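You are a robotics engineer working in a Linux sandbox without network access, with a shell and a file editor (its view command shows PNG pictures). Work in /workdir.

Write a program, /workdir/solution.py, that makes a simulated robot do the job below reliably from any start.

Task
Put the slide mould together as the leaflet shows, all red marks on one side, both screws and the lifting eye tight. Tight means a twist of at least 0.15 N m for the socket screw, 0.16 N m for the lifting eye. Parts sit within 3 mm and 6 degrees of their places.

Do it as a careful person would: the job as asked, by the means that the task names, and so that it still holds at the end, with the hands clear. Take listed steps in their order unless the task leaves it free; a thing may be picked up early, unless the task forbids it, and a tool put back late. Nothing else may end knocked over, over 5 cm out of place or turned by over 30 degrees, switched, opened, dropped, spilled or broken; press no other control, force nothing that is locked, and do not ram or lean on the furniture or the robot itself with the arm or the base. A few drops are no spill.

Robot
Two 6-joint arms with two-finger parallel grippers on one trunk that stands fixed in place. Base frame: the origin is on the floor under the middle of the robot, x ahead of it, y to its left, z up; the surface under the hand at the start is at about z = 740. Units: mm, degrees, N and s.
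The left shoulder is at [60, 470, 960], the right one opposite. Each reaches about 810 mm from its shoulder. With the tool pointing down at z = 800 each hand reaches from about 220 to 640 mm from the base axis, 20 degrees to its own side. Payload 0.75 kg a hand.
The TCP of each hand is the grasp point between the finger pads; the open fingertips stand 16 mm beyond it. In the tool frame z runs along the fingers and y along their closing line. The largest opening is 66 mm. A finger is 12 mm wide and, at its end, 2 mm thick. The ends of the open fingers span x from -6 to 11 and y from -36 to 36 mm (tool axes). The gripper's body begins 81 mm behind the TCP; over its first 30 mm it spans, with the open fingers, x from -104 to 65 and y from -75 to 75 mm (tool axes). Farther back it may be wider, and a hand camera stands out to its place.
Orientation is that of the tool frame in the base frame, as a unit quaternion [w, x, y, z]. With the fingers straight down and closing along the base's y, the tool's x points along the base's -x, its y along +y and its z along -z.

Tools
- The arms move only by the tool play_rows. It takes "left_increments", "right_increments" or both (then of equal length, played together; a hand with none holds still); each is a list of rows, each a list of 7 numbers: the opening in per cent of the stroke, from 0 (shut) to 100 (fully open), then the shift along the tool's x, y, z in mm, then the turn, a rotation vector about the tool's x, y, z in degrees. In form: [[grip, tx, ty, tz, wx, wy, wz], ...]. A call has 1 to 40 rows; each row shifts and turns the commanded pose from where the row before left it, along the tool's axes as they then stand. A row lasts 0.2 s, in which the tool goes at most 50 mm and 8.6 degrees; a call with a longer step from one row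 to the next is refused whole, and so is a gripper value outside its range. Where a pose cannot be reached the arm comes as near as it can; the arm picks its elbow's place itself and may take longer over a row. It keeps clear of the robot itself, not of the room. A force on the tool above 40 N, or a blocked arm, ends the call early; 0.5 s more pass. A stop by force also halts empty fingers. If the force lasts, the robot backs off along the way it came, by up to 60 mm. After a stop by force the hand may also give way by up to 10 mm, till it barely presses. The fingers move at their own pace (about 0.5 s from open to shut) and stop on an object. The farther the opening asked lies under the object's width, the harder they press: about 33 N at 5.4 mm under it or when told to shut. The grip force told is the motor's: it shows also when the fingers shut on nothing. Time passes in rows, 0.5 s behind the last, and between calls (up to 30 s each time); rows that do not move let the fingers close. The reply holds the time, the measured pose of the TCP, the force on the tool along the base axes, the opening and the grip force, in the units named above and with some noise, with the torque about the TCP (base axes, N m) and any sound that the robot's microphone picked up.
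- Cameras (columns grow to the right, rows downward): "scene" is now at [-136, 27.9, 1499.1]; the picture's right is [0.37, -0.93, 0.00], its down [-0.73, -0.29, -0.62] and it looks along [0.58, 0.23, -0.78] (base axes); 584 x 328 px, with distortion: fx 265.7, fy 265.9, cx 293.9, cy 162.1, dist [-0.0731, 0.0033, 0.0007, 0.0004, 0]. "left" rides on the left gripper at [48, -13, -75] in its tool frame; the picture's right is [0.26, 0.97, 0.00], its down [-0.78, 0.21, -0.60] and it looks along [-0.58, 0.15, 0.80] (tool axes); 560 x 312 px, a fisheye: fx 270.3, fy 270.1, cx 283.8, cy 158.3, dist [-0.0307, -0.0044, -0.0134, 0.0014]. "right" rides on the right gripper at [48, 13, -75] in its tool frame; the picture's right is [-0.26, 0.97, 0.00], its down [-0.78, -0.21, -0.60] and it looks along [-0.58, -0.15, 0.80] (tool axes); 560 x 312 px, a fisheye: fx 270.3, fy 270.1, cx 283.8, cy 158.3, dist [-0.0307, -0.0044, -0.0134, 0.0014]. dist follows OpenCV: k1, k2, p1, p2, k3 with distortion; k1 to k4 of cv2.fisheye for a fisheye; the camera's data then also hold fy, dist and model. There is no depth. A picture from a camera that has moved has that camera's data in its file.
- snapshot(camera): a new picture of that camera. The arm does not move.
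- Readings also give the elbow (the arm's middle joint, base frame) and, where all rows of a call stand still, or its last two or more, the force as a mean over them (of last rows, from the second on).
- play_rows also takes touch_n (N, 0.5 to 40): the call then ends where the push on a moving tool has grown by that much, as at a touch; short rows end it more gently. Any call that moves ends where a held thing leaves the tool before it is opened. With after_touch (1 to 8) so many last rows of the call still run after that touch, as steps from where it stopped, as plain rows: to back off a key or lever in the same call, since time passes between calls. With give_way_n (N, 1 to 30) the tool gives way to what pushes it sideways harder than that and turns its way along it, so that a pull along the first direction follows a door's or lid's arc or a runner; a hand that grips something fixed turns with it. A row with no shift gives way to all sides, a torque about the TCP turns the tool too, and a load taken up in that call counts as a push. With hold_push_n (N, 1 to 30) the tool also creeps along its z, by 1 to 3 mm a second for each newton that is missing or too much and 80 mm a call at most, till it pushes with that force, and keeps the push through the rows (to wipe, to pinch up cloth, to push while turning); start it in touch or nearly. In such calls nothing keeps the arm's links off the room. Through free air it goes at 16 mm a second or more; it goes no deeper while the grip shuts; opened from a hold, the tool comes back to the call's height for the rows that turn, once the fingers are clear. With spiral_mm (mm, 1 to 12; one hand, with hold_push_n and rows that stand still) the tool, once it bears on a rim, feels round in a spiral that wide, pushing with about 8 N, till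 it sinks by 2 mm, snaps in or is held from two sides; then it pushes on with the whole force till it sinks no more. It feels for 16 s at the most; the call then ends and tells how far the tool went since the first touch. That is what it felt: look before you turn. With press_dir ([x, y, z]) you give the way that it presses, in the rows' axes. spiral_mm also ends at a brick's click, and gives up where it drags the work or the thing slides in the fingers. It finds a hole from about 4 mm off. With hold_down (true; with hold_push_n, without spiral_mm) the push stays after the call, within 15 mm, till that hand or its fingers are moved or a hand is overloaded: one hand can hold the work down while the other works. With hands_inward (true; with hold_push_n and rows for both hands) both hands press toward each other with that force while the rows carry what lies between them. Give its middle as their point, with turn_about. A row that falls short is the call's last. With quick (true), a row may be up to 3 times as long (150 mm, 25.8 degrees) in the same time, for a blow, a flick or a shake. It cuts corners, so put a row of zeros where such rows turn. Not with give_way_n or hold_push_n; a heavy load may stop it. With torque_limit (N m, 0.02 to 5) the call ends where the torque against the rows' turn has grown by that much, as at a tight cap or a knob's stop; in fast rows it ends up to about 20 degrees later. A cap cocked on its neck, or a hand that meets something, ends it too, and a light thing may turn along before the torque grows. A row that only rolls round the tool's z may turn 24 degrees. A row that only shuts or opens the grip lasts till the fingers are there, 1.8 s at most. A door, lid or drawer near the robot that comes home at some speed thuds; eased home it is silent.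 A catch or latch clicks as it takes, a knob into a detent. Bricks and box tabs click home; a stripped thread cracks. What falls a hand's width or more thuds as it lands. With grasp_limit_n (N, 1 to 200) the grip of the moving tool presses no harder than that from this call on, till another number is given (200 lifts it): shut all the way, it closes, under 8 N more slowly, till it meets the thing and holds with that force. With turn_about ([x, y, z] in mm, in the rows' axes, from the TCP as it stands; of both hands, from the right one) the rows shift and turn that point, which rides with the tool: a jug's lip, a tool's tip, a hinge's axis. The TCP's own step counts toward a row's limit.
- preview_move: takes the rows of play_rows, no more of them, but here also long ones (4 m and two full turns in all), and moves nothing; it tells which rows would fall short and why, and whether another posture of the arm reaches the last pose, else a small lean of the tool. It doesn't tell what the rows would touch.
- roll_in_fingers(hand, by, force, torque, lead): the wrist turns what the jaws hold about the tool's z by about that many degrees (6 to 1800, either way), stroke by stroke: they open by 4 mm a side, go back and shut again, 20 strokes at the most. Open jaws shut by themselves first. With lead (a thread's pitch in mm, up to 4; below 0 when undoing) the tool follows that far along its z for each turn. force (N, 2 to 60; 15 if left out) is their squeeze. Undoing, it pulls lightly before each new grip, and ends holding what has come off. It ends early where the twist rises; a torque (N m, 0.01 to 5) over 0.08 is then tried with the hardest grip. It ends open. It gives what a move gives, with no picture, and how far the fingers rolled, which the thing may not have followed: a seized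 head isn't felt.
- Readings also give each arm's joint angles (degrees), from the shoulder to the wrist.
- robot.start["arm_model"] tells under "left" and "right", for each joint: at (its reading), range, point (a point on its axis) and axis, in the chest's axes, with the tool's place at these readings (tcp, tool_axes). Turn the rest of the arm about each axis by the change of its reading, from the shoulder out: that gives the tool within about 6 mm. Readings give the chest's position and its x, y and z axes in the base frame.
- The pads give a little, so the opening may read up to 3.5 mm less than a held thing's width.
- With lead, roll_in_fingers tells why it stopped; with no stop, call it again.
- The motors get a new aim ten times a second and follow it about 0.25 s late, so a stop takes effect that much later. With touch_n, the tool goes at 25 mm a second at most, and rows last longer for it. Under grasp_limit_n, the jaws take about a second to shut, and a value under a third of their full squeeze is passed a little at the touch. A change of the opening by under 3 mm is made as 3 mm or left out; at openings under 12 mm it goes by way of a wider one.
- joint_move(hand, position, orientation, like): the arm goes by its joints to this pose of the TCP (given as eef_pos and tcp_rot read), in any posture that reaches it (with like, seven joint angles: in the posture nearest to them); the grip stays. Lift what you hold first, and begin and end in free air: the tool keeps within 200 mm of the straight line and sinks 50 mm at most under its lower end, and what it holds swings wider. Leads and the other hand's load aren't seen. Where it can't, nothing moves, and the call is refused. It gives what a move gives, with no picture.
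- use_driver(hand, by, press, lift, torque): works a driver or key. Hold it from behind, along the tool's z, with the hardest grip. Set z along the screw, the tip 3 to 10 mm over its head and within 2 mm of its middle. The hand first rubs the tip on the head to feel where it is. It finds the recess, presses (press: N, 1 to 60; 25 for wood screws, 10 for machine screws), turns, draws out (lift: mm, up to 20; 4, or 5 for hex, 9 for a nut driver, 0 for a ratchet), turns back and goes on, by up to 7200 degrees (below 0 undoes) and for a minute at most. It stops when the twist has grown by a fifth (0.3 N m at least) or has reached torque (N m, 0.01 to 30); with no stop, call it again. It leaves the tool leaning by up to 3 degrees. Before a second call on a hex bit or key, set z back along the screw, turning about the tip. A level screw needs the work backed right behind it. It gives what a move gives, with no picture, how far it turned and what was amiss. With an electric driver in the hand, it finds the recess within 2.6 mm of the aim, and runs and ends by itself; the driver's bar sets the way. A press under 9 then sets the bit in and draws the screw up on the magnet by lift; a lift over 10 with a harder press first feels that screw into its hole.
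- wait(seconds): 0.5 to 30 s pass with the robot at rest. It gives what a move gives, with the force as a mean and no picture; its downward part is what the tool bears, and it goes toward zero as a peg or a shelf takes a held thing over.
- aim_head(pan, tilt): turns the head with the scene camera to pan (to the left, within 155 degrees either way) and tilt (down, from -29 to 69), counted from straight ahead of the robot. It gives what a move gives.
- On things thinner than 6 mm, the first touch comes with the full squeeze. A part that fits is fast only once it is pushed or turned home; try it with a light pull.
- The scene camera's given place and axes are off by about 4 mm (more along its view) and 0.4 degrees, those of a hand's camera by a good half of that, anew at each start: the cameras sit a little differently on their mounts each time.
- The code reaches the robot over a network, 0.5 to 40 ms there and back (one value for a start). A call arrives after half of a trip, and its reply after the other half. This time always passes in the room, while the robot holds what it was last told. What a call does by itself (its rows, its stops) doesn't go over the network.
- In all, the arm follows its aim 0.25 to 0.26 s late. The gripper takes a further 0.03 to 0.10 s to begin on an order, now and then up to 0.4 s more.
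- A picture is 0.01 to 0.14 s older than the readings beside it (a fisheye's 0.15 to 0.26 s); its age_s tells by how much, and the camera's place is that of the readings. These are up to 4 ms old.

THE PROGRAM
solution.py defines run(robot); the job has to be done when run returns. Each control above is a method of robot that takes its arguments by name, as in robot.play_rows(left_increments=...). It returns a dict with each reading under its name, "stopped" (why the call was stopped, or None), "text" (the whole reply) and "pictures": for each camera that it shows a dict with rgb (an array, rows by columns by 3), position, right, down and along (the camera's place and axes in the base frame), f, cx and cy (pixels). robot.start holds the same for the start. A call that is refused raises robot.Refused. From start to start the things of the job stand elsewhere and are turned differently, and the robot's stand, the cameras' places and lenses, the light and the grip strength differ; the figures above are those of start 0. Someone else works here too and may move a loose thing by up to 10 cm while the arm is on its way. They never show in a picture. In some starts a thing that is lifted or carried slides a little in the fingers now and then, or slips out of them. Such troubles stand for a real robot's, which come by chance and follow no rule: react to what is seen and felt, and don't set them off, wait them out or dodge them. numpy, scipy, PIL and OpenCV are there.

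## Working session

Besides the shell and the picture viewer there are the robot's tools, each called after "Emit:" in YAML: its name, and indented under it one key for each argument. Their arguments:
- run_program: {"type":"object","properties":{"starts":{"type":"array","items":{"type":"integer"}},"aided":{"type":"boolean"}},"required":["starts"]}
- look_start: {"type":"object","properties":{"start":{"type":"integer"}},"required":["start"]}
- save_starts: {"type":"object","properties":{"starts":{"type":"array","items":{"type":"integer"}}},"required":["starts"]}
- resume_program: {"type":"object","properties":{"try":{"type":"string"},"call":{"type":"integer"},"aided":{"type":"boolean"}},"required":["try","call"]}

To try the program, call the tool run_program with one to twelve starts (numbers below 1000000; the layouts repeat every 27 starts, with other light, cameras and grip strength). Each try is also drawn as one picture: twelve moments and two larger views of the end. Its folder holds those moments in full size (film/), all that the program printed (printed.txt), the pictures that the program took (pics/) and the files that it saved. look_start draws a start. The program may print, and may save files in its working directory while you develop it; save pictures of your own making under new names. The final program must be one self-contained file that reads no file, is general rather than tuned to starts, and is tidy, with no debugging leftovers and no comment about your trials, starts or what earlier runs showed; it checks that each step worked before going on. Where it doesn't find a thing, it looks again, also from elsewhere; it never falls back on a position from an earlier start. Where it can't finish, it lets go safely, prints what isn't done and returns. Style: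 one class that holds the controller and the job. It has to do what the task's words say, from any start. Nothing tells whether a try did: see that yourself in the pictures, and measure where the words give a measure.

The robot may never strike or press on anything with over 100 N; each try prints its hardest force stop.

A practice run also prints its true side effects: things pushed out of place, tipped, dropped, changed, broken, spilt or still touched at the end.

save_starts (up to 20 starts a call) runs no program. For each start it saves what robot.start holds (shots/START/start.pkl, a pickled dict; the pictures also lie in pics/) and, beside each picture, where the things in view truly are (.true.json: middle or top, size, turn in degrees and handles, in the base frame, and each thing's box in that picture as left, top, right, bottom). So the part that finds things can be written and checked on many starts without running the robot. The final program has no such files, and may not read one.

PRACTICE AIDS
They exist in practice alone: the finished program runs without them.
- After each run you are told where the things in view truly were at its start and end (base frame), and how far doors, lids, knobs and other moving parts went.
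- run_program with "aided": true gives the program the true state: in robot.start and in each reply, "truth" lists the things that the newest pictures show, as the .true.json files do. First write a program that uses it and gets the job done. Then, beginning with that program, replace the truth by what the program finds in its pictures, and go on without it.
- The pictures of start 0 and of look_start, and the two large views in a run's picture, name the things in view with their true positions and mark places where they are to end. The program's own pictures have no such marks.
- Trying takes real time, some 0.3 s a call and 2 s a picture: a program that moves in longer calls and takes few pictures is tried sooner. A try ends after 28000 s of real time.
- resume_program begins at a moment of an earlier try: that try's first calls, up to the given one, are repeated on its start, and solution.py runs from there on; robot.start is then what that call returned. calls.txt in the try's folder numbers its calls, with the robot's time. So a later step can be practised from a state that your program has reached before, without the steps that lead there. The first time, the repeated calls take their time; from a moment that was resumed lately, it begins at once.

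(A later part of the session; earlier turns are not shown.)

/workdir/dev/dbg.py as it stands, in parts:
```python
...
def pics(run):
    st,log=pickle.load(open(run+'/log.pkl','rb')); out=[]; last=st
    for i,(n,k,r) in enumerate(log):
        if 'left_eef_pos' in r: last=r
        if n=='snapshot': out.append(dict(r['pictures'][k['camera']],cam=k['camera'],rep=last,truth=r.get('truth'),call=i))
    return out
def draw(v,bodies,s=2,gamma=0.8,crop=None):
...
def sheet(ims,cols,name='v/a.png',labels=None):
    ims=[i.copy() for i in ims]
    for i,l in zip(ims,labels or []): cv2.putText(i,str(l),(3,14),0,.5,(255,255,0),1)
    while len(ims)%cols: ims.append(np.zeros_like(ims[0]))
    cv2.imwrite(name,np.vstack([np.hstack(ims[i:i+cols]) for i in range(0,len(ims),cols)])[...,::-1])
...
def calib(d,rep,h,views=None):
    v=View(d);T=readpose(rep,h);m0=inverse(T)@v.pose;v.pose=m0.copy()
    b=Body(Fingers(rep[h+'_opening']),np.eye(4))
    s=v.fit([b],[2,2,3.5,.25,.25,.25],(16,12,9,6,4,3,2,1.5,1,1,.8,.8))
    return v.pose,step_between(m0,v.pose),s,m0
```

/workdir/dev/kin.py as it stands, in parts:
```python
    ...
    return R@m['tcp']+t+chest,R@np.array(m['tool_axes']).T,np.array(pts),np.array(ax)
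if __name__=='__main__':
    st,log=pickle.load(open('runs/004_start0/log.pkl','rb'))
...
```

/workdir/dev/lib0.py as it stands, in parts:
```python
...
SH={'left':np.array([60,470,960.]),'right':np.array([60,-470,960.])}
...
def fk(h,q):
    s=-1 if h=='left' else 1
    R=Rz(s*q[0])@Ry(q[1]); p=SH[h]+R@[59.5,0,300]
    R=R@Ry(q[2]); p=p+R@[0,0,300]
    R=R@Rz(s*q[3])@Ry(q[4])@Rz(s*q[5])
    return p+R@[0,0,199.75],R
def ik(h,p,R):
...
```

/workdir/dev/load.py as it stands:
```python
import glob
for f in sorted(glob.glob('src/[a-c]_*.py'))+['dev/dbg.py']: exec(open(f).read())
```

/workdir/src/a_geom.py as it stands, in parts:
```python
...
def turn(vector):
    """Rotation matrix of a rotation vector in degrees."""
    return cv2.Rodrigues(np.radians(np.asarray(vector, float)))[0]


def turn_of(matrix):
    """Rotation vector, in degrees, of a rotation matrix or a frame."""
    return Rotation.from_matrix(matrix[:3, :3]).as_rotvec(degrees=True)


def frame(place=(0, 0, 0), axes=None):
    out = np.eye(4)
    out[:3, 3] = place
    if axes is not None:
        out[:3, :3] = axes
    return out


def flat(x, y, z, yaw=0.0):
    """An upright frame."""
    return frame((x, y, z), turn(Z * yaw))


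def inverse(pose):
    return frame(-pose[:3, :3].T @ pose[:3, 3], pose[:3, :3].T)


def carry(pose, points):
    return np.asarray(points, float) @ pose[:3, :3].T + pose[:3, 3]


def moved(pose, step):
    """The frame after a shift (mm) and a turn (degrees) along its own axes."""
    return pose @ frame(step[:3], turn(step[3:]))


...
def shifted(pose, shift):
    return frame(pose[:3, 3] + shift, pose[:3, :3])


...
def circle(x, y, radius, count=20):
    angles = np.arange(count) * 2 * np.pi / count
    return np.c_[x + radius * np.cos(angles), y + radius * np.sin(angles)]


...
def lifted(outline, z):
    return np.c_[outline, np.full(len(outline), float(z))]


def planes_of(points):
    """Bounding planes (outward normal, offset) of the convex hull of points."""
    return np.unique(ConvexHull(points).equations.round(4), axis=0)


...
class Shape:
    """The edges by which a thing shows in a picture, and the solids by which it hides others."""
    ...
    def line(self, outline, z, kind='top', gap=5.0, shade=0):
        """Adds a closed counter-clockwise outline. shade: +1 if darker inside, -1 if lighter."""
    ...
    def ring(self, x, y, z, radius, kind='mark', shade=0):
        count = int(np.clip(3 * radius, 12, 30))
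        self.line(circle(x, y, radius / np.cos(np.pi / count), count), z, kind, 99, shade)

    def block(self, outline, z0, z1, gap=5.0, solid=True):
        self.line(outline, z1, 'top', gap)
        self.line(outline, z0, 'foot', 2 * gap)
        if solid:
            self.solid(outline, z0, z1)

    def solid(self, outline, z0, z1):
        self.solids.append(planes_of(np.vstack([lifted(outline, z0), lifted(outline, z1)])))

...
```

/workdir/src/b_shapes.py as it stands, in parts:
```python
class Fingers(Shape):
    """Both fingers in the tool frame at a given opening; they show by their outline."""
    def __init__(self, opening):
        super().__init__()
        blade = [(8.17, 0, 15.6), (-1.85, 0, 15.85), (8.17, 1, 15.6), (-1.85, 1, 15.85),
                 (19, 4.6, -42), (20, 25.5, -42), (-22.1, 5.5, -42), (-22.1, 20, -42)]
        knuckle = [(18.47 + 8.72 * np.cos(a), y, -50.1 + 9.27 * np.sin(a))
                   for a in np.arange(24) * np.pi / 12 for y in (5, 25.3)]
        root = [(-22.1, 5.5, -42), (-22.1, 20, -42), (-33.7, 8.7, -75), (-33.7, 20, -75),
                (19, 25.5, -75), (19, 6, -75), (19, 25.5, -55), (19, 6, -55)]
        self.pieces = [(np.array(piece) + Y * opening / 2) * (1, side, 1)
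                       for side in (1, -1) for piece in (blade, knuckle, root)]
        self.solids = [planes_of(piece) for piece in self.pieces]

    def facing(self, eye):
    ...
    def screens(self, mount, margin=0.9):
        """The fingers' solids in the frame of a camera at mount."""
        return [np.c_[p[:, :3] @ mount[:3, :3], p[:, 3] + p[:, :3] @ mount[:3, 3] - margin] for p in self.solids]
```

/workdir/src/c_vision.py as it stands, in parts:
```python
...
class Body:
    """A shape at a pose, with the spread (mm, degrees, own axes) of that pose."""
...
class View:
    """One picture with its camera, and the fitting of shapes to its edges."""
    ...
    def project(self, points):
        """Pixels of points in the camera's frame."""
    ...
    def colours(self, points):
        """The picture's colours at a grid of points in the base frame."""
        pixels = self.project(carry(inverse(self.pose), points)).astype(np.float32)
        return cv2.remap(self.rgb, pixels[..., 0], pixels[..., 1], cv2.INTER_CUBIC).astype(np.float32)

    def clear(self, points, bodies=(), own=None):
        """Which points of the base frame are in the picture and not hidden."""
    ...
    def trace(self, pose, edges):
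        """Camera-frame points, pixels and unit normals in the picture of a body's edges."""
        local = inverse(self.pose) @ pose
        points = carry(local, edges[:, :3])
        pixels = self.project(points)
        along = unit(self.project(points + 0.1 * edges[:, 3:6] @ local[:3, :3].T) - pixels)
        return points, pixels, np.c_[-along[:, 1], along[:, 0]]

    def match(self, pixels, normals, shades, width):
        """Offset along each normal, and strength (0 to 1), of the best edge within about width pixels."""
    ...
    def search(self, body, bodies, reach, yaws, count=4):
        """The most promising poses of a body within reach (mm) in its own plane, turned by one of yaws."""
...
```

```bash
cd /workdir; sed -i 's/self.pieces = \[(np.array(piece) + Y \* opening \/ 2)/self.pieces = [(np.array(piece) + (0.5, opening \/ 2, 0.25))/' src/b_shapes.py
cat > dev/bundle.py <<'EOF'
exec(open('dev/load.py').read())
def load_views(run):
    P=pics(run);M={}
    for i in (2,8):
        m,_,_,m0=calib(P[i],P[i]['rep'],P[i]['cam']);M[P[i]['cam']]=(m,inverse(m0)@m)
    out=[]
    for d in P:
        if d['cam']=='scene': out.append(None); continue
        v=View(d);m,c=M[d['cam']];v.pose=v.pose@c;v.read=v.pose.copy();v.mount=m;v.screens=Fingers(d['rep'][d['cam']+'_opening']).screens(m);out.append(v)
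    return out
def acquire(v,shape,pose,reach=25,yaws=np.arange(-6,7,2.)):
    best=None;p0=v.pose.copy()
    b=Body(shape,pose)
    for c in v.search(b,[b],reach,yaws,6):
        v.pose=pose@inverse(c)@p0
        s=v.fit([b],[8,8,8,3,3,3],(6,5,4,3,3,2,2,1.5,1,1,.8,.8),pivot=inverse(v.pose)@pose)
        if best is None or s>best[0]: best=(s,v.pose.copy())
    v.pose=best[1];return best[0]
def bundle(items,make,p,prior,widths=(2,1.5,1.5,1,1,.8,.8),pri=None):
    # items: (view, pose of object)
    names=list(p);x=np.array([p[k] for k in names],float);x0=x.copy();sig=np.array([prior.get(k,3.) for k in names]);n=len(x)
    for w in widths:
        S=make(dict(zip(names,x)));D=[make(dict(zip(names,x+1e-3*e))) for e in np.eye(n)]
        H=np.diag(1/sig**2);g=-H@(x-x0)
        for v,pose in items:
            b=Body(S,pose);v.fit([b],[8,8,8,3,3,3],(w,w),pivot=inverse(v.pose)@pose)
            eye=carry(inverse(pose),v.pose[:3,3]);e=S.facing(eye);ok=v.clear(carry(pose,e[:,:3]),[b],b)
            dP=[d.facing(eye) for d in D];dP=np.array([(q[ok,:3]-e[ok,:3])/1e-3 if q.shape==e.shape else 0*e[ok,:3] for q in dP]);e=e[ok]
            pts,px,nr=v.trace(pose,e);o,st=v.match(px,nr,e[:,6],w);W=st/(1+(o/(.7*w))**2)**2/.5**2
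            G=np.stack([((v.project(pts+.05*a)-px)*nr).sum(1)/.05 for a in np.eye(3)],1)@v.pose[:3,:3].T@pose[:3,:3]
            Jp=np.einsum('ni,kni->nk',G,dP);Jc=np.c_[G,np.cross(e[:,:3],G)]
            A=Jc.T@(Jc*W[:,None])+1e-4*np.eye(6);B=Jc.T@(Jp*W[:,None]);K=np.linalg.solve(A,B)
            H+=Jp.T@(Jp*W[:,None])-B.T@K;g+=Jp.T@(W*o)-K.T@(Jc.T@(W*o));v.score=b.score
        x=x+np.linalg.solve(H,g)
    sd=np.sqrt(np.diag(np.linalg.inv(H)))
    print(' '.join(f'{k}={a:.2f}'+(f'(±{s:.1f})' if s>.15 else '') for k,a,s in zip(names,x,sd)));print('scores',np.array([v.score for v,_ in items]))
    return dict(zip(names,x))
EOF
cat > dev/geo1.py <<'EOF'
exec(open('dev/bundle.py').read())
def plate(p):
    s=Shape();h=p['h'];o=box(-p['L'],p['L'],-p['W'],p['W'])
    s.line(o,0,'top',gap=5.1);s.line(o,-h,'foot',gap=10.3);s.solid(o,-h,0)
    for k in 'abcd': s.ring(p[k+'x'],p[k+'y'],0,p['r'],shade=1)
    for k in 'ef': s.ring(p[k+'x'],p[k+'y'],0,p['rs'],shade=1)
    s.line(box(p['m0'],p['m1'],p['m2'],p['m3']),0,'mark',gap=3.1)
    if 'd1' in p:
        for k in ('d1','d2'): s.rod(p[k],p[k+'y'],p['dr'],0,p['dh'],top=False)
    if 'bx' in p:
        s.ring(p['bx'],p['by'],0,p['br'],shade=1);s.ring(p['yx'],p['yy'],0,p['yr'],shade=1)
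        s.block(box(p['k0'],p['k1'],p['k2'],p['k3']),0,p['kh'],gap=4.1)
    return s
base=dict(L=115,W=60,h=24,ax=-101,ay=-43,bx_=0,cx=101,cy=43,dx=101,dy=-43,r=6.3,ex=0,ey=-46,fx=0,fy=46,rs=4.4,m0=-80,m1=-40,m2=-58,m3=-51)
del base['bx_']
def mk(p):
    q=dict(p);return plate(q)
def plate(p):
    s=Shape();h=p['h'];o=box(-p['L'],p['L'],-p['W'],p['W'])
    s.line(o,0,'top',gap=5.1);s.line(o,-h,'foot',gap=10.3);s.solid(o,-h,0)
    for k in 'agcd': s.ring(p[k+'x'],p[k+'y'],0,p['r'],shade=1)
    for k in 'ef': s.ring(p[k+'x'],p[k+'y'],0,p['rs'],shade=1)
    s.line(box(p['m0'],p['m1'],p['m2'],p['m3']),0,'mark',gap=3.1)
    if 'd1' in p:
        for k in ('d1','d2'): s.rod(p[k],p[k+'y'],p['dr'],0,p['dh'],top=False)
    if 'bx' in p:
        s.ring(p['bx'],p['by'],0,p['br'],shade=1);s.ring(p['yx'],p['yy'],0,p['yr'],shade=1)
        s.block(box(p['k0'],p['k1'],p['k2'],p['k3']),0,p['kh'],gap=4.1)
    return s
base.update(gx=-101,gy=43)
cfg={'top plate':(14,dict(base,h=14,bx=-50,by=0,br=6.3,yx=84,yy=0,yr=4.2,k0=-20,k1=52,k2=-28,k3=28,kh=16)),'cavity plate':(22,dict(base,h=26)),'mould base':(30,dict(base,d1=-20,d2=52,d1y=0,d2y=0,dr=3,dh=7))}
V={r:load_views(r) for r in ('runs/007_start0','runs/007_start4')};out={}
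ims=[]
for name,(i0,p) in cfg.items():
    items=[]
    for r,vs in V.items():
        for v in vs[14:]:
            if v.data['cam']!='left':continue
            t=[t for t in v.data['truth'] if t['name']==name]
            if not t: continue
            t=t[0];pose=flat(*t['centre'][:2],740+p['h'],t['yaw'])
            if np.linalg.norm(v.project(carry(inverse(v.pose),pose[:3,3]))-(283,158))>25: continue
            v.pose=v.read.copy();s=acquire(v,plate(p),pose)
            if s>.4: items.append((v,pose))
            else: print('miss',s)
    q=bundle(items,plate,p,dict(L=.001));out[name]=[(v.data['rep'],v.read,v.pose,v.mount,pose,v.score) for v,pose in items]
    ims+=[draw(v,[Body(plate(q),pose)],1) for v,pose in items[:3]]
pickle.dump(out,open('dev/cal_left.pkl','wb'))
sheet(ims,3)
EOF
time python3 dev/geo1.py
```

```text
L=115.00 W=60.03 h=11.65(±0.2) ax=-100.03 ay=-42.91 cx=100.07 cy=42.98 dx=99.97 dy=-42.95 r=6.52 ex=-0.04 ey=-45.95 fx=0.08 fy=45.98 rs=4.25 m0=-79.94 m1=-40.42 m2=-57.53 m3=-50.14 gx=-99.99 gy=43.01 bx=-45.03 by=0.03 br=6.25 yx=85.06 yy=0.00 yr=3.81 k0=-17.03 k1=52.89 k2=-27.92 k3=28.01 kh=17.79
scores [0.87 0.88 0.86 0.87 0.87 0.83 0.9  0.85 0.86 0.89 0.9  0.88 0.86 0.85 0.9  0.83]
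L=115.00 W=60.04 h=25.49(±0.2) ax=-99.99 ay=-43.00 cx=99.99 cy=42.98 dx=100.04 dy=-42.90 r=6.49 ex=-0.11 ey=-46.04 fx=0.00 fy=45.97 rs=4.19 m0=-79.97 m1=-40.39 m2=-57.63 m3=-50.22 gx=-100.05 gy=43.03
scores [0.98 0.92 0.96 0.97 0.94 0.94 0.96 0.95 0.98 0.93 0.92 0.97 0.93 0.96 0.97 0.9 ]
L=115.00 W=59.95 h=24.46(±0.2) ax=-100.18 ay=-43.09 cx=100.04 cy=43.06 dx=100.13 dy=-43.05 r=5.85 ex=-0.00 ey=-46.06 fx=-0.04 fy=46.04 rs=3.69 m0=-80.47 m1=-39.98 m2=-57.98 m3=-49.96 gx=-100.14 gy=43.15 d1=-20.02 d2=52.15 d1y=0.06 d2y=-0.01 dr=2.79 dh=7.00(±3.0)
scores [0.89 0.9  0.89 0.87 0.91 0.9  0.91 0.91 0.89 0.91 0.88 0.88 0.94 0.91 0.88 0.93]
real	0m26.321s
user	0m24.865s
sys	0m1.630s
```

View /workdir/v/a.png

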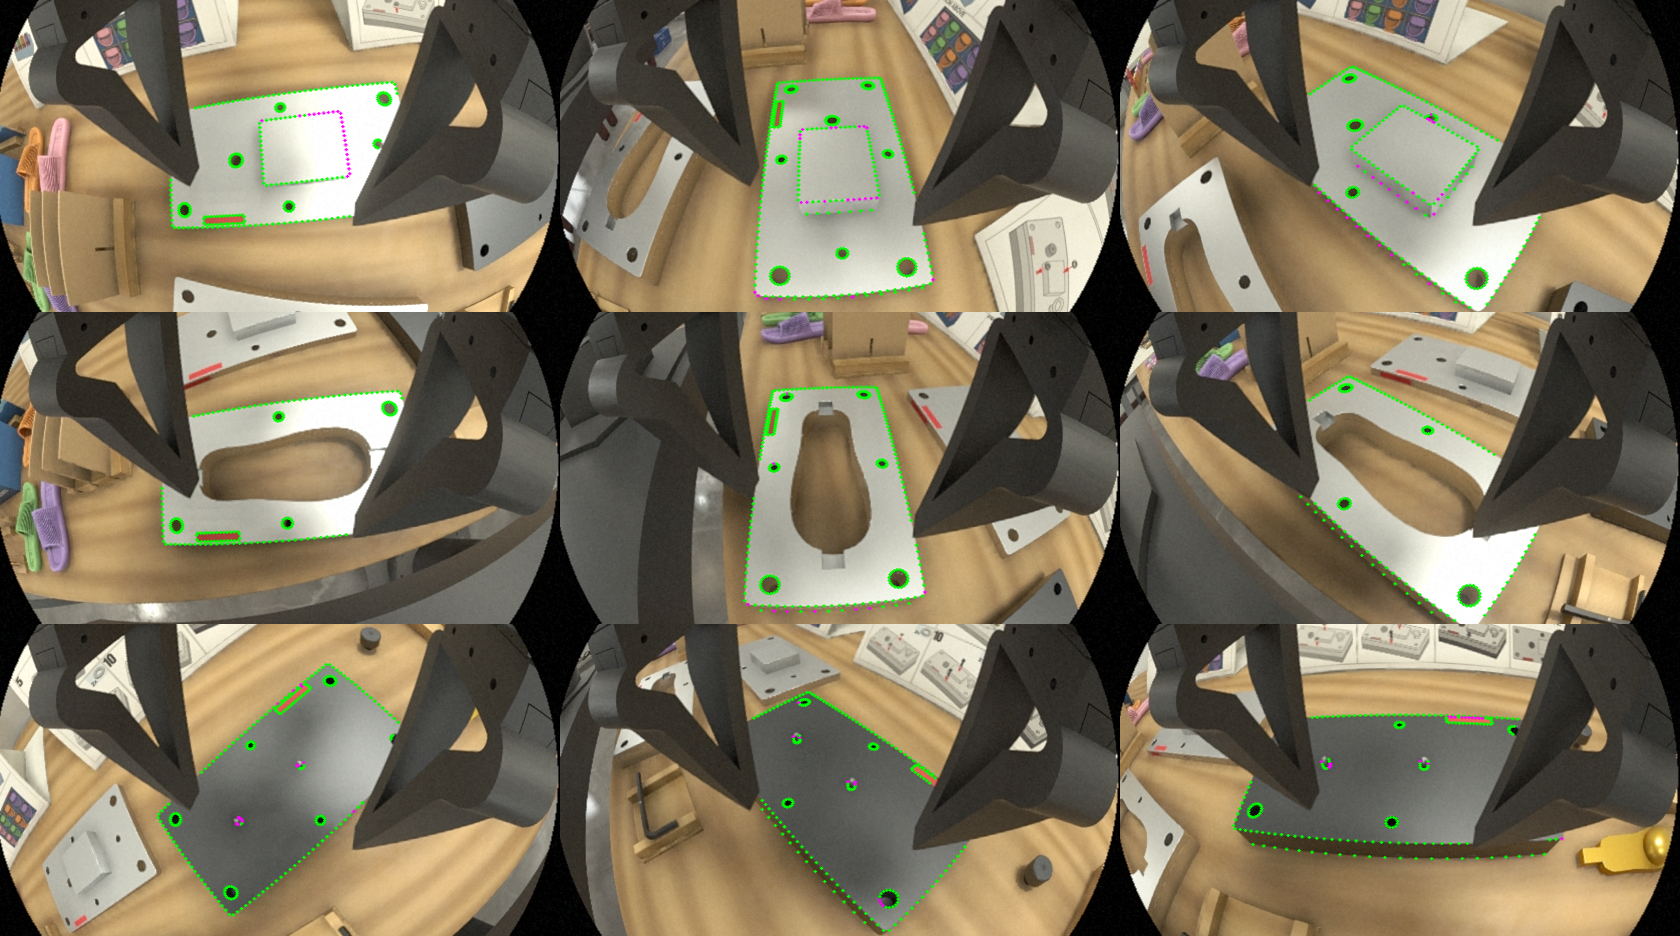

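```bash
cd /workdir; cat > dev/cal1.py <<'EOF'
exec(open('dev/load.py').read())
exec(open('dev/lib0.py').read().split('class Bot')[0]);exec('SH='+open('dev/lib0.py').read().split('SH=')[1].split('CAMP=')[0])
out=pickle.load(open('dev/cal_left.pkl','rb'));dz={'top plate':-2,'cavity plate':0,'mould base':1}
for k in (0,1):
    D=[]
    for oi,(n,L) in enumerate(out.items()):
        for rep,rd,tr,m,pose,sc in L[8*k:8*k+8]:
            Tr=rd@inverse(m);Tt=shifted(tr,Z*dz[n])@inverse(m);q=ik('left',Tr[:3,3],Tr[:3,:3]);qt=ik('left',Tt[:3,3],Tt[:3,:3]);D.append((q,Tr,Tt,oi,pose))
            if k==0 or oi==2: print(q.round(0),'dp',Tt[:3,3]-Tr[:3,3],'dR',turn_of(Tt[:3,:3]@Tr[:3,:3].T),'dq',qt-q)
    print()
EOF
python3 dev/cal1.py
```

```text
[17. 31. 80.  1. 94.  2.] dp [ 0.11  1.46 -0.54] dR [ 2.79 -1.24 -1.89] dq [ 1.29 -0.26  0.47 -3.01 -0.54  0.56]
[ 25.  29.  88.   0.  65. 100.] dp [ 1.54 -0.79 -0.45] dR [ 2.66 -1.41 -2.05] dq [ 1.32  0.25 -0.31 -3.34 -0.06  0.78]
[ 23.  22. 105.   0.  55.  53.] dp [ 1.2  -1.25  0.19] dR [ 2.37 -1.24 -2.59] dq [ 1.45  0.12 -0.22 -3.31 -0.06  0.86]
[ 15.  20. 102.   0.  41. 165.] dp [-1.03 -3.12 -0.18] dR [ 2.71 -1.09 -2.38] dq [ 1.45 -0.15  0.4  -3.81 -0.55  1.13]
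[  10.   26.   95.    2.   50. -170.] dp [-1.1  -1.78 -0.06] dR [ 2.79 -0.88 -2.29] dq [ 1.37 -0.28  0.54 -3.55 -0.6   0.89]
[   3.   22.   99.    1.   60. -102.] dp [-1.04 -0.49  0.11] dR [ 2.82 -0.54 -2.31] dq [ 1.44 -0.39  0.64 -3.32 -0.61  0.88]
[  9.  17. 112.   1.  52. -51.] dp [-0.48 -1.05 -0.24] dR [ 2.56 -0.91 -2.68] dq [ 1.62 -0.27  0.52 -3.44 -0.71  1.14]
[ 17.  16. 122.  -0.  33.   3.] dp [-0.13 -3.47  0.28] dR [ 2.09 -1.01 -3.1 ] dq [ 1.63 -0.05  0.1  -3.84 -0.36  1.44]
[ 28.   3. 125.   2.  78.   3.] dp [ 2.86  3.05 -1.13] dR [ 2.27 -1.7  -3.51] dq [ 1.84  0.05  0.06 -3.33 -0.48  0.4 ]
[ 42.   0. 129.   0.  51. 107.] dp [ 1.55 -0.45 -0.42] dR [ 1.83 -1.98 -3.54] dq [ 1.74  0.15 -0.04 -3.49 -0.32  0.44]
[ 40.  -7. 144.   0.  44.  60.] dp [ 2.05 -0.08  0.33] dR [ 1.63 -1.63 -3.87] dq [ 1.71  0.11 -0.18 -3.36 -0.08  0.3 ]
[ 25. -11. 140.   0.  33. 166.] dp [-0.16 -2.31  0.11] dR [ 2.27 -1.36 -3.56] dq [ 1.73  0.04  0.03 -3.59 -0.27  0.46]
[  18.   -2.  136.    3.   37. -173.] dp [-0.54 -1.62 -0.14] dR [ 2.2  -1.16 -3.73] dq [ 1.7  -0.16  0.28 -3.47 -0.53  0.36]
[   4.   -7.  138.    1.   50. -111.] dp [0.33 1.53 0.24] dR [ 2.54 -0.72 -3.6 ] dq [ 1.73 -0.31  0.3  -3.42 -0.47  0.37]
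[ 14. -12. 149.   1.  44. -56.] dp [0.93 1.38 0.  ] dR [ 2.2  -1.09 -3.81] dq [ 2.   -0.23  0.25 -3.52 -0.49  0.77]
[ 29. -12. 159.  -2.  22.   7.] dp [ 0.36 -2.32  0.31] dR [ 1.44 -1.25 -4.25] dq [ 1.94  0.01  0.02 -3.8  -0.36  0.9 ]
[ 49.  58.  31.   1. 117.   3.] dp [ 0.73 -1.65 -0.44] dR [ 1.9  -2.68 -0.89] dq [ 1.19  0.41 -0.78 -3.19  0.06  0.2 ]
[55. 50. 50. -0. 82. 99.] dp [ 0.09 -3.17 -1.18] dR [ 1.95 -2.91 -1.66] dq [ 1.43  0.81 -1.25 -3.54  0.43  0.36]
[54. 37. 77. -0. 67. 53.] dp [ 0.46 -2.7  -0.97] dR [ 1.82 -2.77 -2.44] dq [ 1.48  0.44 -0.53 -3.63 -0.02  0.56]
[ 47.  37.  72.   0.  54. 165.] dp [-1.67 -4.11 -0.22] dR [ 2.1  -2.59 -2.22] dq [ 1.43  0.27 -0.34 -3.66 -0.11  0.43]
[  43.   44.   60.    1.   66. -168.] dp [-0.22 -3.11 -0.85] dR [ 2.28 -2.1  -1.93] dq [ 1.26  0.57 -0.89 -3.22  0.38  0.12]
[ 37.  39.  69.   0.  73. -99.] dp [ 0.24 -1.52 -0.65] dR [ 2.23 -2.08 -2.1 ] dq [ 1.3   0.06  0.06 -3.19 -0.39  0.22]
[ 42.  32.  86.  -0.  64. -49.] dp [ 0.69 -2.12 -0.5 ] dR [ 1.92 -2.18 -2.64] dq [ 1.38  0.19 -0.18 -3.28 -0.29  0.31]
[48. 30. 98. -0. 44.  2.] dp [-1.1  -3.91 -0.66] dR [ 1.6  -2.3  -3.07] dq [ 1.5   0.26 -0.22 -3.67 -0.32  0.7 ]

[ 40.  51.  42.   1. 112.   3.] dp [ 2.11 -0.3  -0.63] dR [ 3.46 -2.41  0.23] dq [ 1.18  1.17 -1.98 -3.46  1.22  1.75]
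[46. 47. 57.  0. 79. 99.] dp [ 2.5  -1.57 -1.16] dR [ 2.72 -2.3  -0.12] dq [ 1.2   1.22 -2.   -3.53  1.25  1.82]
[45. 35. 82.  0. 65. 53.] dp [ 1.95 -0.58 -1.49] dR [ 2.64 -2.19 -0.95] dq [ 1.29  0.69 -0.86 -3.73  0.58  2.01]
[ 38.  34.  77.  -0.  52. 165.] dp [ 0.25 -2.26 -1.25] dR [ 2.41 -1.52 -0.79] dq [ 1.17  0.59 -0.81 -3.56  0.58  1.72]
[  34.   41.   66.    1.   63. -168.] dp [ 2.38 -1.65 -1.14] dR [ 2.72 -1.35 -0.47] dq [ 1.09  1.05 -1.73 -3.42  1.16  1.62]
[ 28.  37.  74.   0.  71. -99.] dp [ 2.35  0.4  -0.03] dR [ 3.1  -1.39 -0.78] dq [ 1.18  0.57 -0.97 -3.54  0.71  1.64]
[ 33.  31.  90.   0.  62. -49.] dp [ 2.13  0.38 -0.24] dR [ 2.8  -1.55 -1.14] dq [ 1.21  0.45 -0.69 -3.61  0.55  1.89]
[ 39.  29. 102.  -0.  42.   2.] dp [ 0.85 -1.74 -0.95] dR [ 2.07 -1.63 -1.65] dq [ 1.22  0.41 -0.49 -3.81  0.21  2.03]
```

```bash
cd /workdir; cat > dev/cal2.py <<'EOF'
exec(open('dev/load.py').read())
exec(open('dev/lib0.py').read().split('class Bot')[0]);exec('SH='+open('dev/lib0.py').read().split('SH=')[1].split('CAMP=')[0])
out=pickle.load(open('dev/cal_left.pkl','rb'));dz={'top plate':-2,'cavity plate':0,'mould base':1}
for k,run in enumerate(('runs/007_start0','runs/007_start4')):
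    D=[]
    for oi,(n,L) in enumerate(out.items()):
        for rep,rd,tr,m,pose,sc in L[8*k:8*k+8]:
            Tr=rd@inverse(m);Tt=shifted(tr,Z*dz[n])@inverse(m);q=ik('left',Tr[:3,3],Tr[:3,:3]);D.append((q,Tr,Tt,oi,shifted(pose,Z*dz[n]),rep))
    def res(x,use):
        x=x*use;r=[]
        for q,Tr,Tt,oi,pose,rep in D:
            p,R=fk('left',q);reach=np.hypot(*(p-SH['left'])[:2])
            dq=x[:6].copy();dq[1]+=x[6]*(reach-400)/200;dq[2]+=x[7]*np.sin(np.radians(q[1]+q[2]));dq[4]+=x[8]*np.sin(np.radians(q[1]+q[2]+q[4]))
            p,R=fk('left',q+dq);T=moved(frame(p+x[15:18],turn(x[18:21])@R),x[9:15]);po=moved(pose,np.r_[x[21+3*oi:23+3*oi],0,0,0,x[23+3*oi]])
            obj=po@inverse(pose)@Tt;r.append(np.r_[T[:3,3]-obj[:3,3],turn_of(T[:3,:3]@obj[:3,:3].T)*2])
        return np.r_[np.ravel(r),x[21:]*.7,x[:21]*.03]
    for name,ids in [('offs',range(6)),('+sag',range(9)),('+tool',range(15)),('all',range(21))]:
        use=np.zeros(30);use[list(ids)]=1;use[21:]=1;r=least_squares(res,np.zeros(30),args=(use,));e=r.fun[:6*len(D)].reshape(-1,6)
        print(name,r.x[:len(ids)],'rms',e.std(0)/[1,1,1,2,2,2])
        if name=='+tool' and k==0: print(np.c_[e/[1,1,1,2,2,2],[d[5]['left_ft_force'] for d in D]][8:])
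EOF
python3 dev/cal2.py
```

```text
offs [ 1.41  0.08 -0.01 -3.38 -0.33 -0.08] rms [0.32 0.28 0.38 0.1  0.13 0.04]
+sag [ 1.41 -0.02 -0.03 -3.38 -0.39 -0.07  0.06  0.17 -0.02] rms [0.28 0.3  0.33 0.1  0.12 0.04]
+tool [ 1.41 -0.04  0.03 -3.37 -0.33 -0.08  0.09  0.05 -0.01 -0.05  0.1   0.35 -0.09 -0.04  0.08] rms [0.28 0.28 0.32 0.07 0.1  0.04]
[[ -0.13   0.65   0.55  -0.12   0.05   0.05   4.4   -1.5   -2.4 ]
 [  0.14   0.1    0.43  -0.08   0.05  -0.     5.1   -3.1   -0.7 ]
 [ -0.13  -0.02  -0.32  -0.05  -0.16   0.01   4.    -4.2   -1.1 ]
 [ -0.03  -0.09   0.12  -0.07  -0.03   0.03   0.2   -0.8   -2.5 ]
 [  0.33  -0.07   0.06  -0.03   0.11   0.02  -4.6    0.7    0.  ]
 [ -0.01  -0.03  -0.3   -0.1    0.07   0.02   5.3   -0.8   -1.7 ]
 [  0.19   0.17  -0.04  -0.09   0.04  -0.04   5.3   -0.8   -0.8 ]
 [ -0.02  -0.15  -0.02   0.01  -0.09   0.05   1.8    0.4    5.1 ]
 [ -0.61  -0.7   -0.58   0.1   -0.04  -0.07  -9.    10.3   -2.2 ]
 [  0.4    0.56   0.49  -0.17   0.09   0.01   8.3  -11.5   -0.2 ]
 [  0.18   0.18   0.54  -0.14   0.12  -0.04   5.3   -9.    -1.3 ]
 [  0.17   0.15  -0.33  -0.07   0.17   0.04  -0.4   -0.5   -2.1 ]
 [ -0.52   0.08   0.02  -0.11  -0.24   0.01  -6.5    6.9   -0.2 ]
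 [  0.    -0.25   0.09   0.06  -0.09  -0.03   6.    -5.2   -2.2 ]
 [ -0.18   0.1    0.17   0.02  -0.1   -0.03   6.4   -5.4   -1.4 ]
 [  0.06   0.07   0.51  -0.01   0.03  -0.05   4.8   -5.2   -1.7 ]]
all [ 0.93 -0.03 -0.03 -3.22 -0.3  -0.1   0.08  0.06 -0.04  0.    0.29  0.12 -0.07 -0.05  0.1  -1.76 -2.9  -0.35  0.14 -0.06 -0.24] rms [0.28 0.25 0.32 0.07 0.1  0.04]
offs [ 1.28  0.28 -0.41 -3.52  0.31  1.63] rms [0.5  0.4  0.69 0.09 0.16 0.11]
+sag [ 1.28  0.23  0.03 -3.52  0.27  1.61  0.11 -0.47 -0.25] rms [0.42 0.38 0.67 0.1  0.16 0.11]
+tool [ 1.28  0.15 -0.2  -3.52  0.29  0.82  0.1  -0.11  0.05  0.39 -0.14  0.28 -0.07 -0.01 -0.81] rms [0.35 0.35 0.64 0.09 0.14 0.11]
all [ 0.94 -0.04 -0.11 -3.29  0.11  0.77  0.1   0.22  0.13  0.53 -0.26  0.35 -0.04 -0.   -0.76  1.38 -2.69  0.34  0.24 -0.05  0.04] rms [0.34 0.26 0.63 0.07 0.13 0.12]
```

```bash
cd /workdir
cat > dev/geo2.py <<'EOF'
exec(open('dev/bundle.py').read())
out=pickle.load(open('dev/cal_left.pkl','rb'))
def mosaic(items,z,x0,x1,y0,y1,res):
    gx,gy=np.meshgrid(np.arange(x0,x1,res)+res/2,np.arange(y1,y0,-res)-res/2);G=np.stack([gx,gy,np.full_like(gx,z)],-1);A=[]
    for v,pose in items:
        W=carry(pose,G);c=v.colours(W);ok=v.clear(W[::4,::4].reshape(-1,3)).reshape(W[::4,::4].shape[:2]);ok=cv2.resize(ok.astype(np.uint8),gx.shape[::-1],interpolation=cv2.INTER_NEAREST)>0;c[~ok]=np.nan;A.append(c)
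    im=np.nan_to_num(np.nanmedian(A,0)).clip(0,255).astype(np.uint8)
    for x in range(x0,x1,10): cv2.line(im,(int((x-x0)/res),0),(int((x-x0)/res),6),(255,0,0));x%20 or cv2.putText(im,str(x),(int((x-x0)/res)-10,18),0,.4,(255,0,0))
    for y in range(y0,y1,10): cv2.line(im,(0,int((y1-y)/res)),(6,int((y1-y)/res)),(255,0,0));cv2.putText(im,str(y),(8,int((y1-y)/res)+4),0,.4,(255,0,0))
    return im
if __name__=='__main__':
  V=load_views('runs/007_start0')
  items=[]
  for v,(rep,rd,tr,m,pose,sc) in zip(V[22:30],out['cavity plate'][:8]): v.pose=tr;items.append((v,pose))
  a=mosaic(items,0,-100,100,-40,40,.25)
  ins=Shape()
  for x,r in ((-50,9),(-20,3.3),(18,7.3),(52,3.3)): ins.ring(x,0,0,r,shade=1)
  t=np.arange(60)*2*np.pi/60;xx=75*np.sign(np.cos(t))*np.abs(np.cos(t))**.6
  ins.line(np.c_[xx,np.interp(xx,[-75,-50,-20,35,75],[24,23.5,22,30,33])*np.sign(np.sin(t))*np.abs(np.sin(t))**.6],0,gap=99,shade=-1)
  items=[]
  for v in V[38:46]:
    pose=flat(279,-179,749,-97);s=acquire(v,ins,pose);print(round(s,2),end=' ');items.append((v,pose))
  b=mosaic(items,0,-100,100,-40,40,.25)
  sheet([a,b],2)
EOF
python3 dev/geo2.py 2>&1 | grep -v Warn
```

```text
0.65 0.72 0.66 0.63 0.61 0.74 0.72 0.68 
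```

View /workdir/v/a.png

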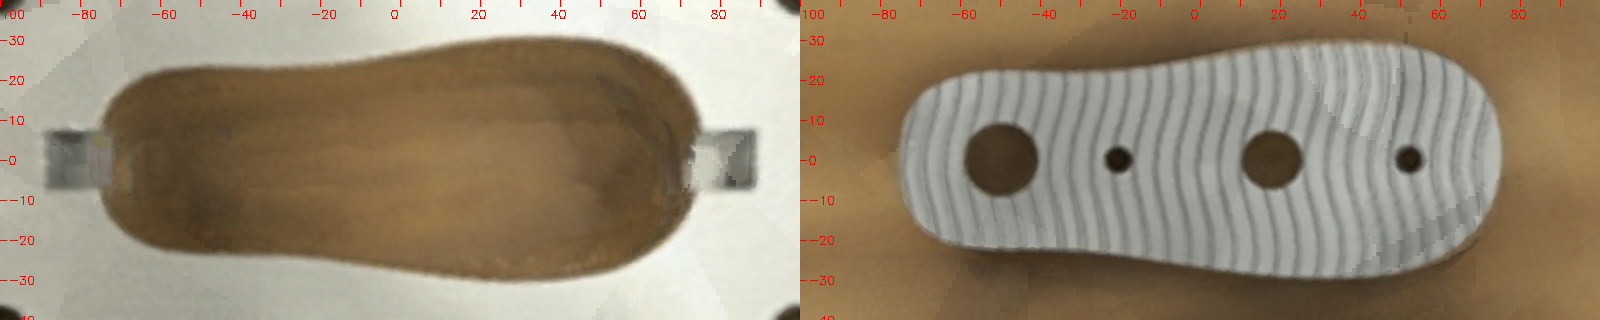

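```bash
cd /workdir; cat > dev/geo3.py <<'EOF'
__name__='x';exec(open('dev/geo2.py').read())
def sole(half,n=72):
    half=np.array(half,float);pts=np.vstack([half,(half*(1,-1))[-2::-1]]);t=np.r_[0,np.cumsum(np.linalg.norm(np.diff(pts,axis=0),axis=1))]
    return CubicSpline(t,pts,bc_type='periodic')(np.arange(n)*t[-1]/n)
def half(p): return [(p['toe'],0),(p['x1'],15),(58,p['y0']),(35,p['y1']),(5,p['y2']),(-25,p['y3']),(-50,p['y4']),(-65,p['y5']),(p['x2'],11),(p['heel'],0)]
S0=dict(toe=75,x1=70.5,y0=26,y1=29.5,y2=26.5,y3=22.7,y4=22.3,y5=19.7,x2=-73,heel=-75)
def insert(p):
    s=Shape();o=sole(half(p));s.line(o,0,'top',99);s.line(o[::2],-p['h'],'foot',99)
    for k in 'abcd': s.ring(p[k],0,0,p['r'+k],shade=1)
    return s
def cavity(p):
    s=Shape();o=box(-115,115,-60,60);s.line(o,0,'top');s.line(o,-26,'foot',10)
    for x in (-100,100):
        for y in (-43,43): s.ring(x,y,0,6.5,shade=1)
    for y in (-46,46): s.ring(0,y,0,4.2,shade=1)
    s.line(sole(half(p)),0,'mark',99,1)
    for k in (-1,1):
        s.line(box(*sorted((k*76,k*p['nx'])),-p['ny'],p['ny']),0,'mark',2.1)
    s.edges=s.edges[~((np.abs(s.edges[:,0])<77)&(np.abs(s.edges[:,0])>70)&(np.abs(s.edges[:,1])<8.5))]
    return s
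def core(p):
    s=Shape();o=sole(half(p));s.line(o,0,'top',99);s.line(o[::2],-p['h'],'foot',99)
    s.edges=s.edges[~((np.abs(s.edges[:,0])>60)&(np.abs(s.edges[:,1])<7))]
    for k in (-1,1):
        t=Shape();t.line(box(*sorted((k*72,k*p['nx'])),-p['ny'],p['ny']),p['nz'],'top',2.1);t.line(box(*sorted((k*72,k*p['nx'])),-p['ny'],p['ny']),p['nz0'],'foot',2.1);s.edges=np.vstack([s.edges,t.edges[np.abs(t.edges[:,0])>72.5]])
    s.line(circle(0,0,1,30)*(p['da'],p['db'])+(p['dx'],0),0,'foot',99)
    s.solids.append(planes_of(np.vstack([lifted(circle(0,0,np.sqrt(1-u*u),12)*(p['da'],p['db'])+(p['dx'],0),16*u) for u in (0,.4,.7,.95)])))
    return s
def rack(p):
    s=Shape();s.block(box(-p['L'],p['L'],-p['W'],p['W']),-p['h'],0,gap=6.1)
    for x in (-75,-25,25,75):
        s.rod(x,p['py'],p['pr'],0,p['ph'],top=False);s.rod(x,p['py'],p['pr'],p['ph'],p['pt'],p['ptr'],foot=False)
    for x in (-75,-25):
        s.rod(x,0,p['sr'],0,p['s0'],top=False);s.rod(x,0,p['hr'],p['s0'],p['s1'])
        s.block(box(x-p['gw'],x+p['gw'],-50-p['gl'],-50+p['gl']),0,p['gh'],gap=3.1)
        s.rod(x,-50,p['wr'],p['gh'],p['wh'],foot=False);s.ring(x,-50,p['wh'],p['wi'])
    s.ring(25,0,0,p['b'],shade=1);s.ring(75,0,0,p['e'],shade=1)
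    s.rod(25,-50,p['r1'],0,p['h1']);s.rod(75,-50,p['r2'],0,p['h2'])
    return s
R0=dict(L=100,W=75,h=22,py=50,pr=6,ph=35,pt=45,ptr=3.5,sr=4,s0=27,s1=35,hr=6.5,gw=3.5,gl=20,gh=8,wr=8,wh=10,wi=4.2,b=6.5,e=4.2,r1=9,r2=7,h1=10,h2=10)
V0=load_views('runs/007_start0');V4=load_views('runs/007_start4')
items=[]
for v,(rep,rd,tr,m,pose,sc) in zip(V0[22:30]+V4[22:30],out['cavity plate']): v.pose=tr;items.append((v,pose))
bundle(items,cavity,dict(S0,nx=89,ny=7.5),{},(3,2,1.5,1,1,.8));ims=[]
def gather(name,shape,z,dist=40):
    items=[]
    for v in V0[38:]+V4[38:]:
        t=[t for t in v.data['truth'] if t['name']==name]
        if not t: continue
        t=t[0];pose=flat(*t['centre'][:2],z,t['yaw'])
        if name=='size plug': pose=pose@flat(-25,50,0)
        if np.linalg.norm(v.project(carry(inverse(v.read),pose[:3,3]))-(283,158))>dist: continue
        v.pose=v.read.copy();s=acquire(v,shape,pose);print(round(s,2),end=' ')
        if s>.4: items.append((v,pose))
    return items
p=dict(S0,h=9,a=-50,b=-20,c=18,d=52,ra=9.3,rb=3.3,rc=7.3,rd=3.3);items=gather('tread insert',insert(p),749);q=bundle(items,insert,p,dict(b=.001,d=.001));cal={'insert':items}
p=dict(toe=74,x1=67,y0=19,y1=23.5,y2=21,y3=17,y4=16.5,y5=14,x2=-69,heel=-72,h=10,nx=88,ny=6.5,nz=0,nz0=-8,da=28,db=21,dx=20);items=gather('last core',core(p),750,90);q=bundle(items,core,p,dict(nx=.001),(4,3,3,2,2,1.5,1.5,1,1,.8));cal['core']=items
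ims+=[draw(v,[Body(core(q),pose)],3,crop=(pose[:3,3],280,200)) for v,pose in items[:2]]
items=gather('size plug',rack(R0),762,60);q=bundle(items,rack,R0,dict(py=.001),(5,4,3,3,2,2,1.5,1.5,1,1,.8));cal['rack']=items
ims+=[draw(v,[Body(rack(q),pose)],3,crop=(pose[:3,3],280,200)) for v,pose in items[1:3]]
sheet(ims,2)
EOF
time python3 dev/geo3.py 2>&1 | grep -v Warn
```

```text
toe=75.90(±0.6) x1=71.33 y0=25.72 y1=30.56 y2=27.93 y3=23.55 y4=23.46 y5=20.54 x2=-74.39(±0.2) heel=-74.33(±1.4) nx=88.94 ny=7.45
scores [0.92 0.88 0.92 0.91 0.92 0.87 0.91 0.89 0.92 0.89 0.89 0.91 0.93 0.88 0.93 0.86]
0.79 0.78 0.8 0.71 0.72 0.81 0.73 0.7 0.8 0.74 0.77 0.72 0.72 0.81 0.73 0.73 toe=75.02 x1=70.09 y0=26.35 y1=29.76 y2=27.44 y3=22.73 y4=22.71 y5=19.60 x2=-73.57(±0.2) heel=-74.82(±0.2) h=9.25(±0.2) a=-49.04 b=-20.00 c=17.97 d=52.00 ra=9.22 rb=3.07 rc=7.22 rd=3.12
scores [0.86 0.8  0.83 0.83 0.86 0.91 0.84 0.77 0.88 0.81 0.83 0.85 0.85 0.9  0.84 0.78]
0.71 0.72 0.74 0.71 0.79 0.69 0.73 0.77 0.61 toe=69.19(±0.5) x1=65.84(±0.5) y0=19.39(±0.2) y1=23.52 y2=21.31 y3=17.42 y4=16.41 y5=12.47(±0.2) x2=-66.15(±0.2) heel=-74.13(±1.9) h=8.82(±0.2) nx=88.00 ny=6.37 nz=0.06 nz0=-6.54(±0.2) da=26.80(±0.2) db=19.86 dx=18.83(±0.3)
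scores [0.81 0.85 0.79 0.87 0.86 0.79 0.81 0.88 0.82]
0.61 0.57 0.63 0.63 0.62 0.63 0.61 0.64 L=104.90 W=79.98 h=0.13(±0.2) py=50.00 pr=5.88 ph=40.31(±0.4) pt=45.36 ptr=3.54 sr=3.92 s0=27.42 s1=34.71 hr=6.35 gw=3.65 gl=21.62 gh=7.31 wr=7.30 wh=7.98 wi=5.11 b=6.23 e=4.14 r1=8.93 r2=6.92 h1=9.82 h2=9.88
scores [0.74 0.71 0.77 0.75 0.77 0.73 0.75 0.8 ]
real	0m31.862s
user	0m30.390s
sys	0m1.639s
```

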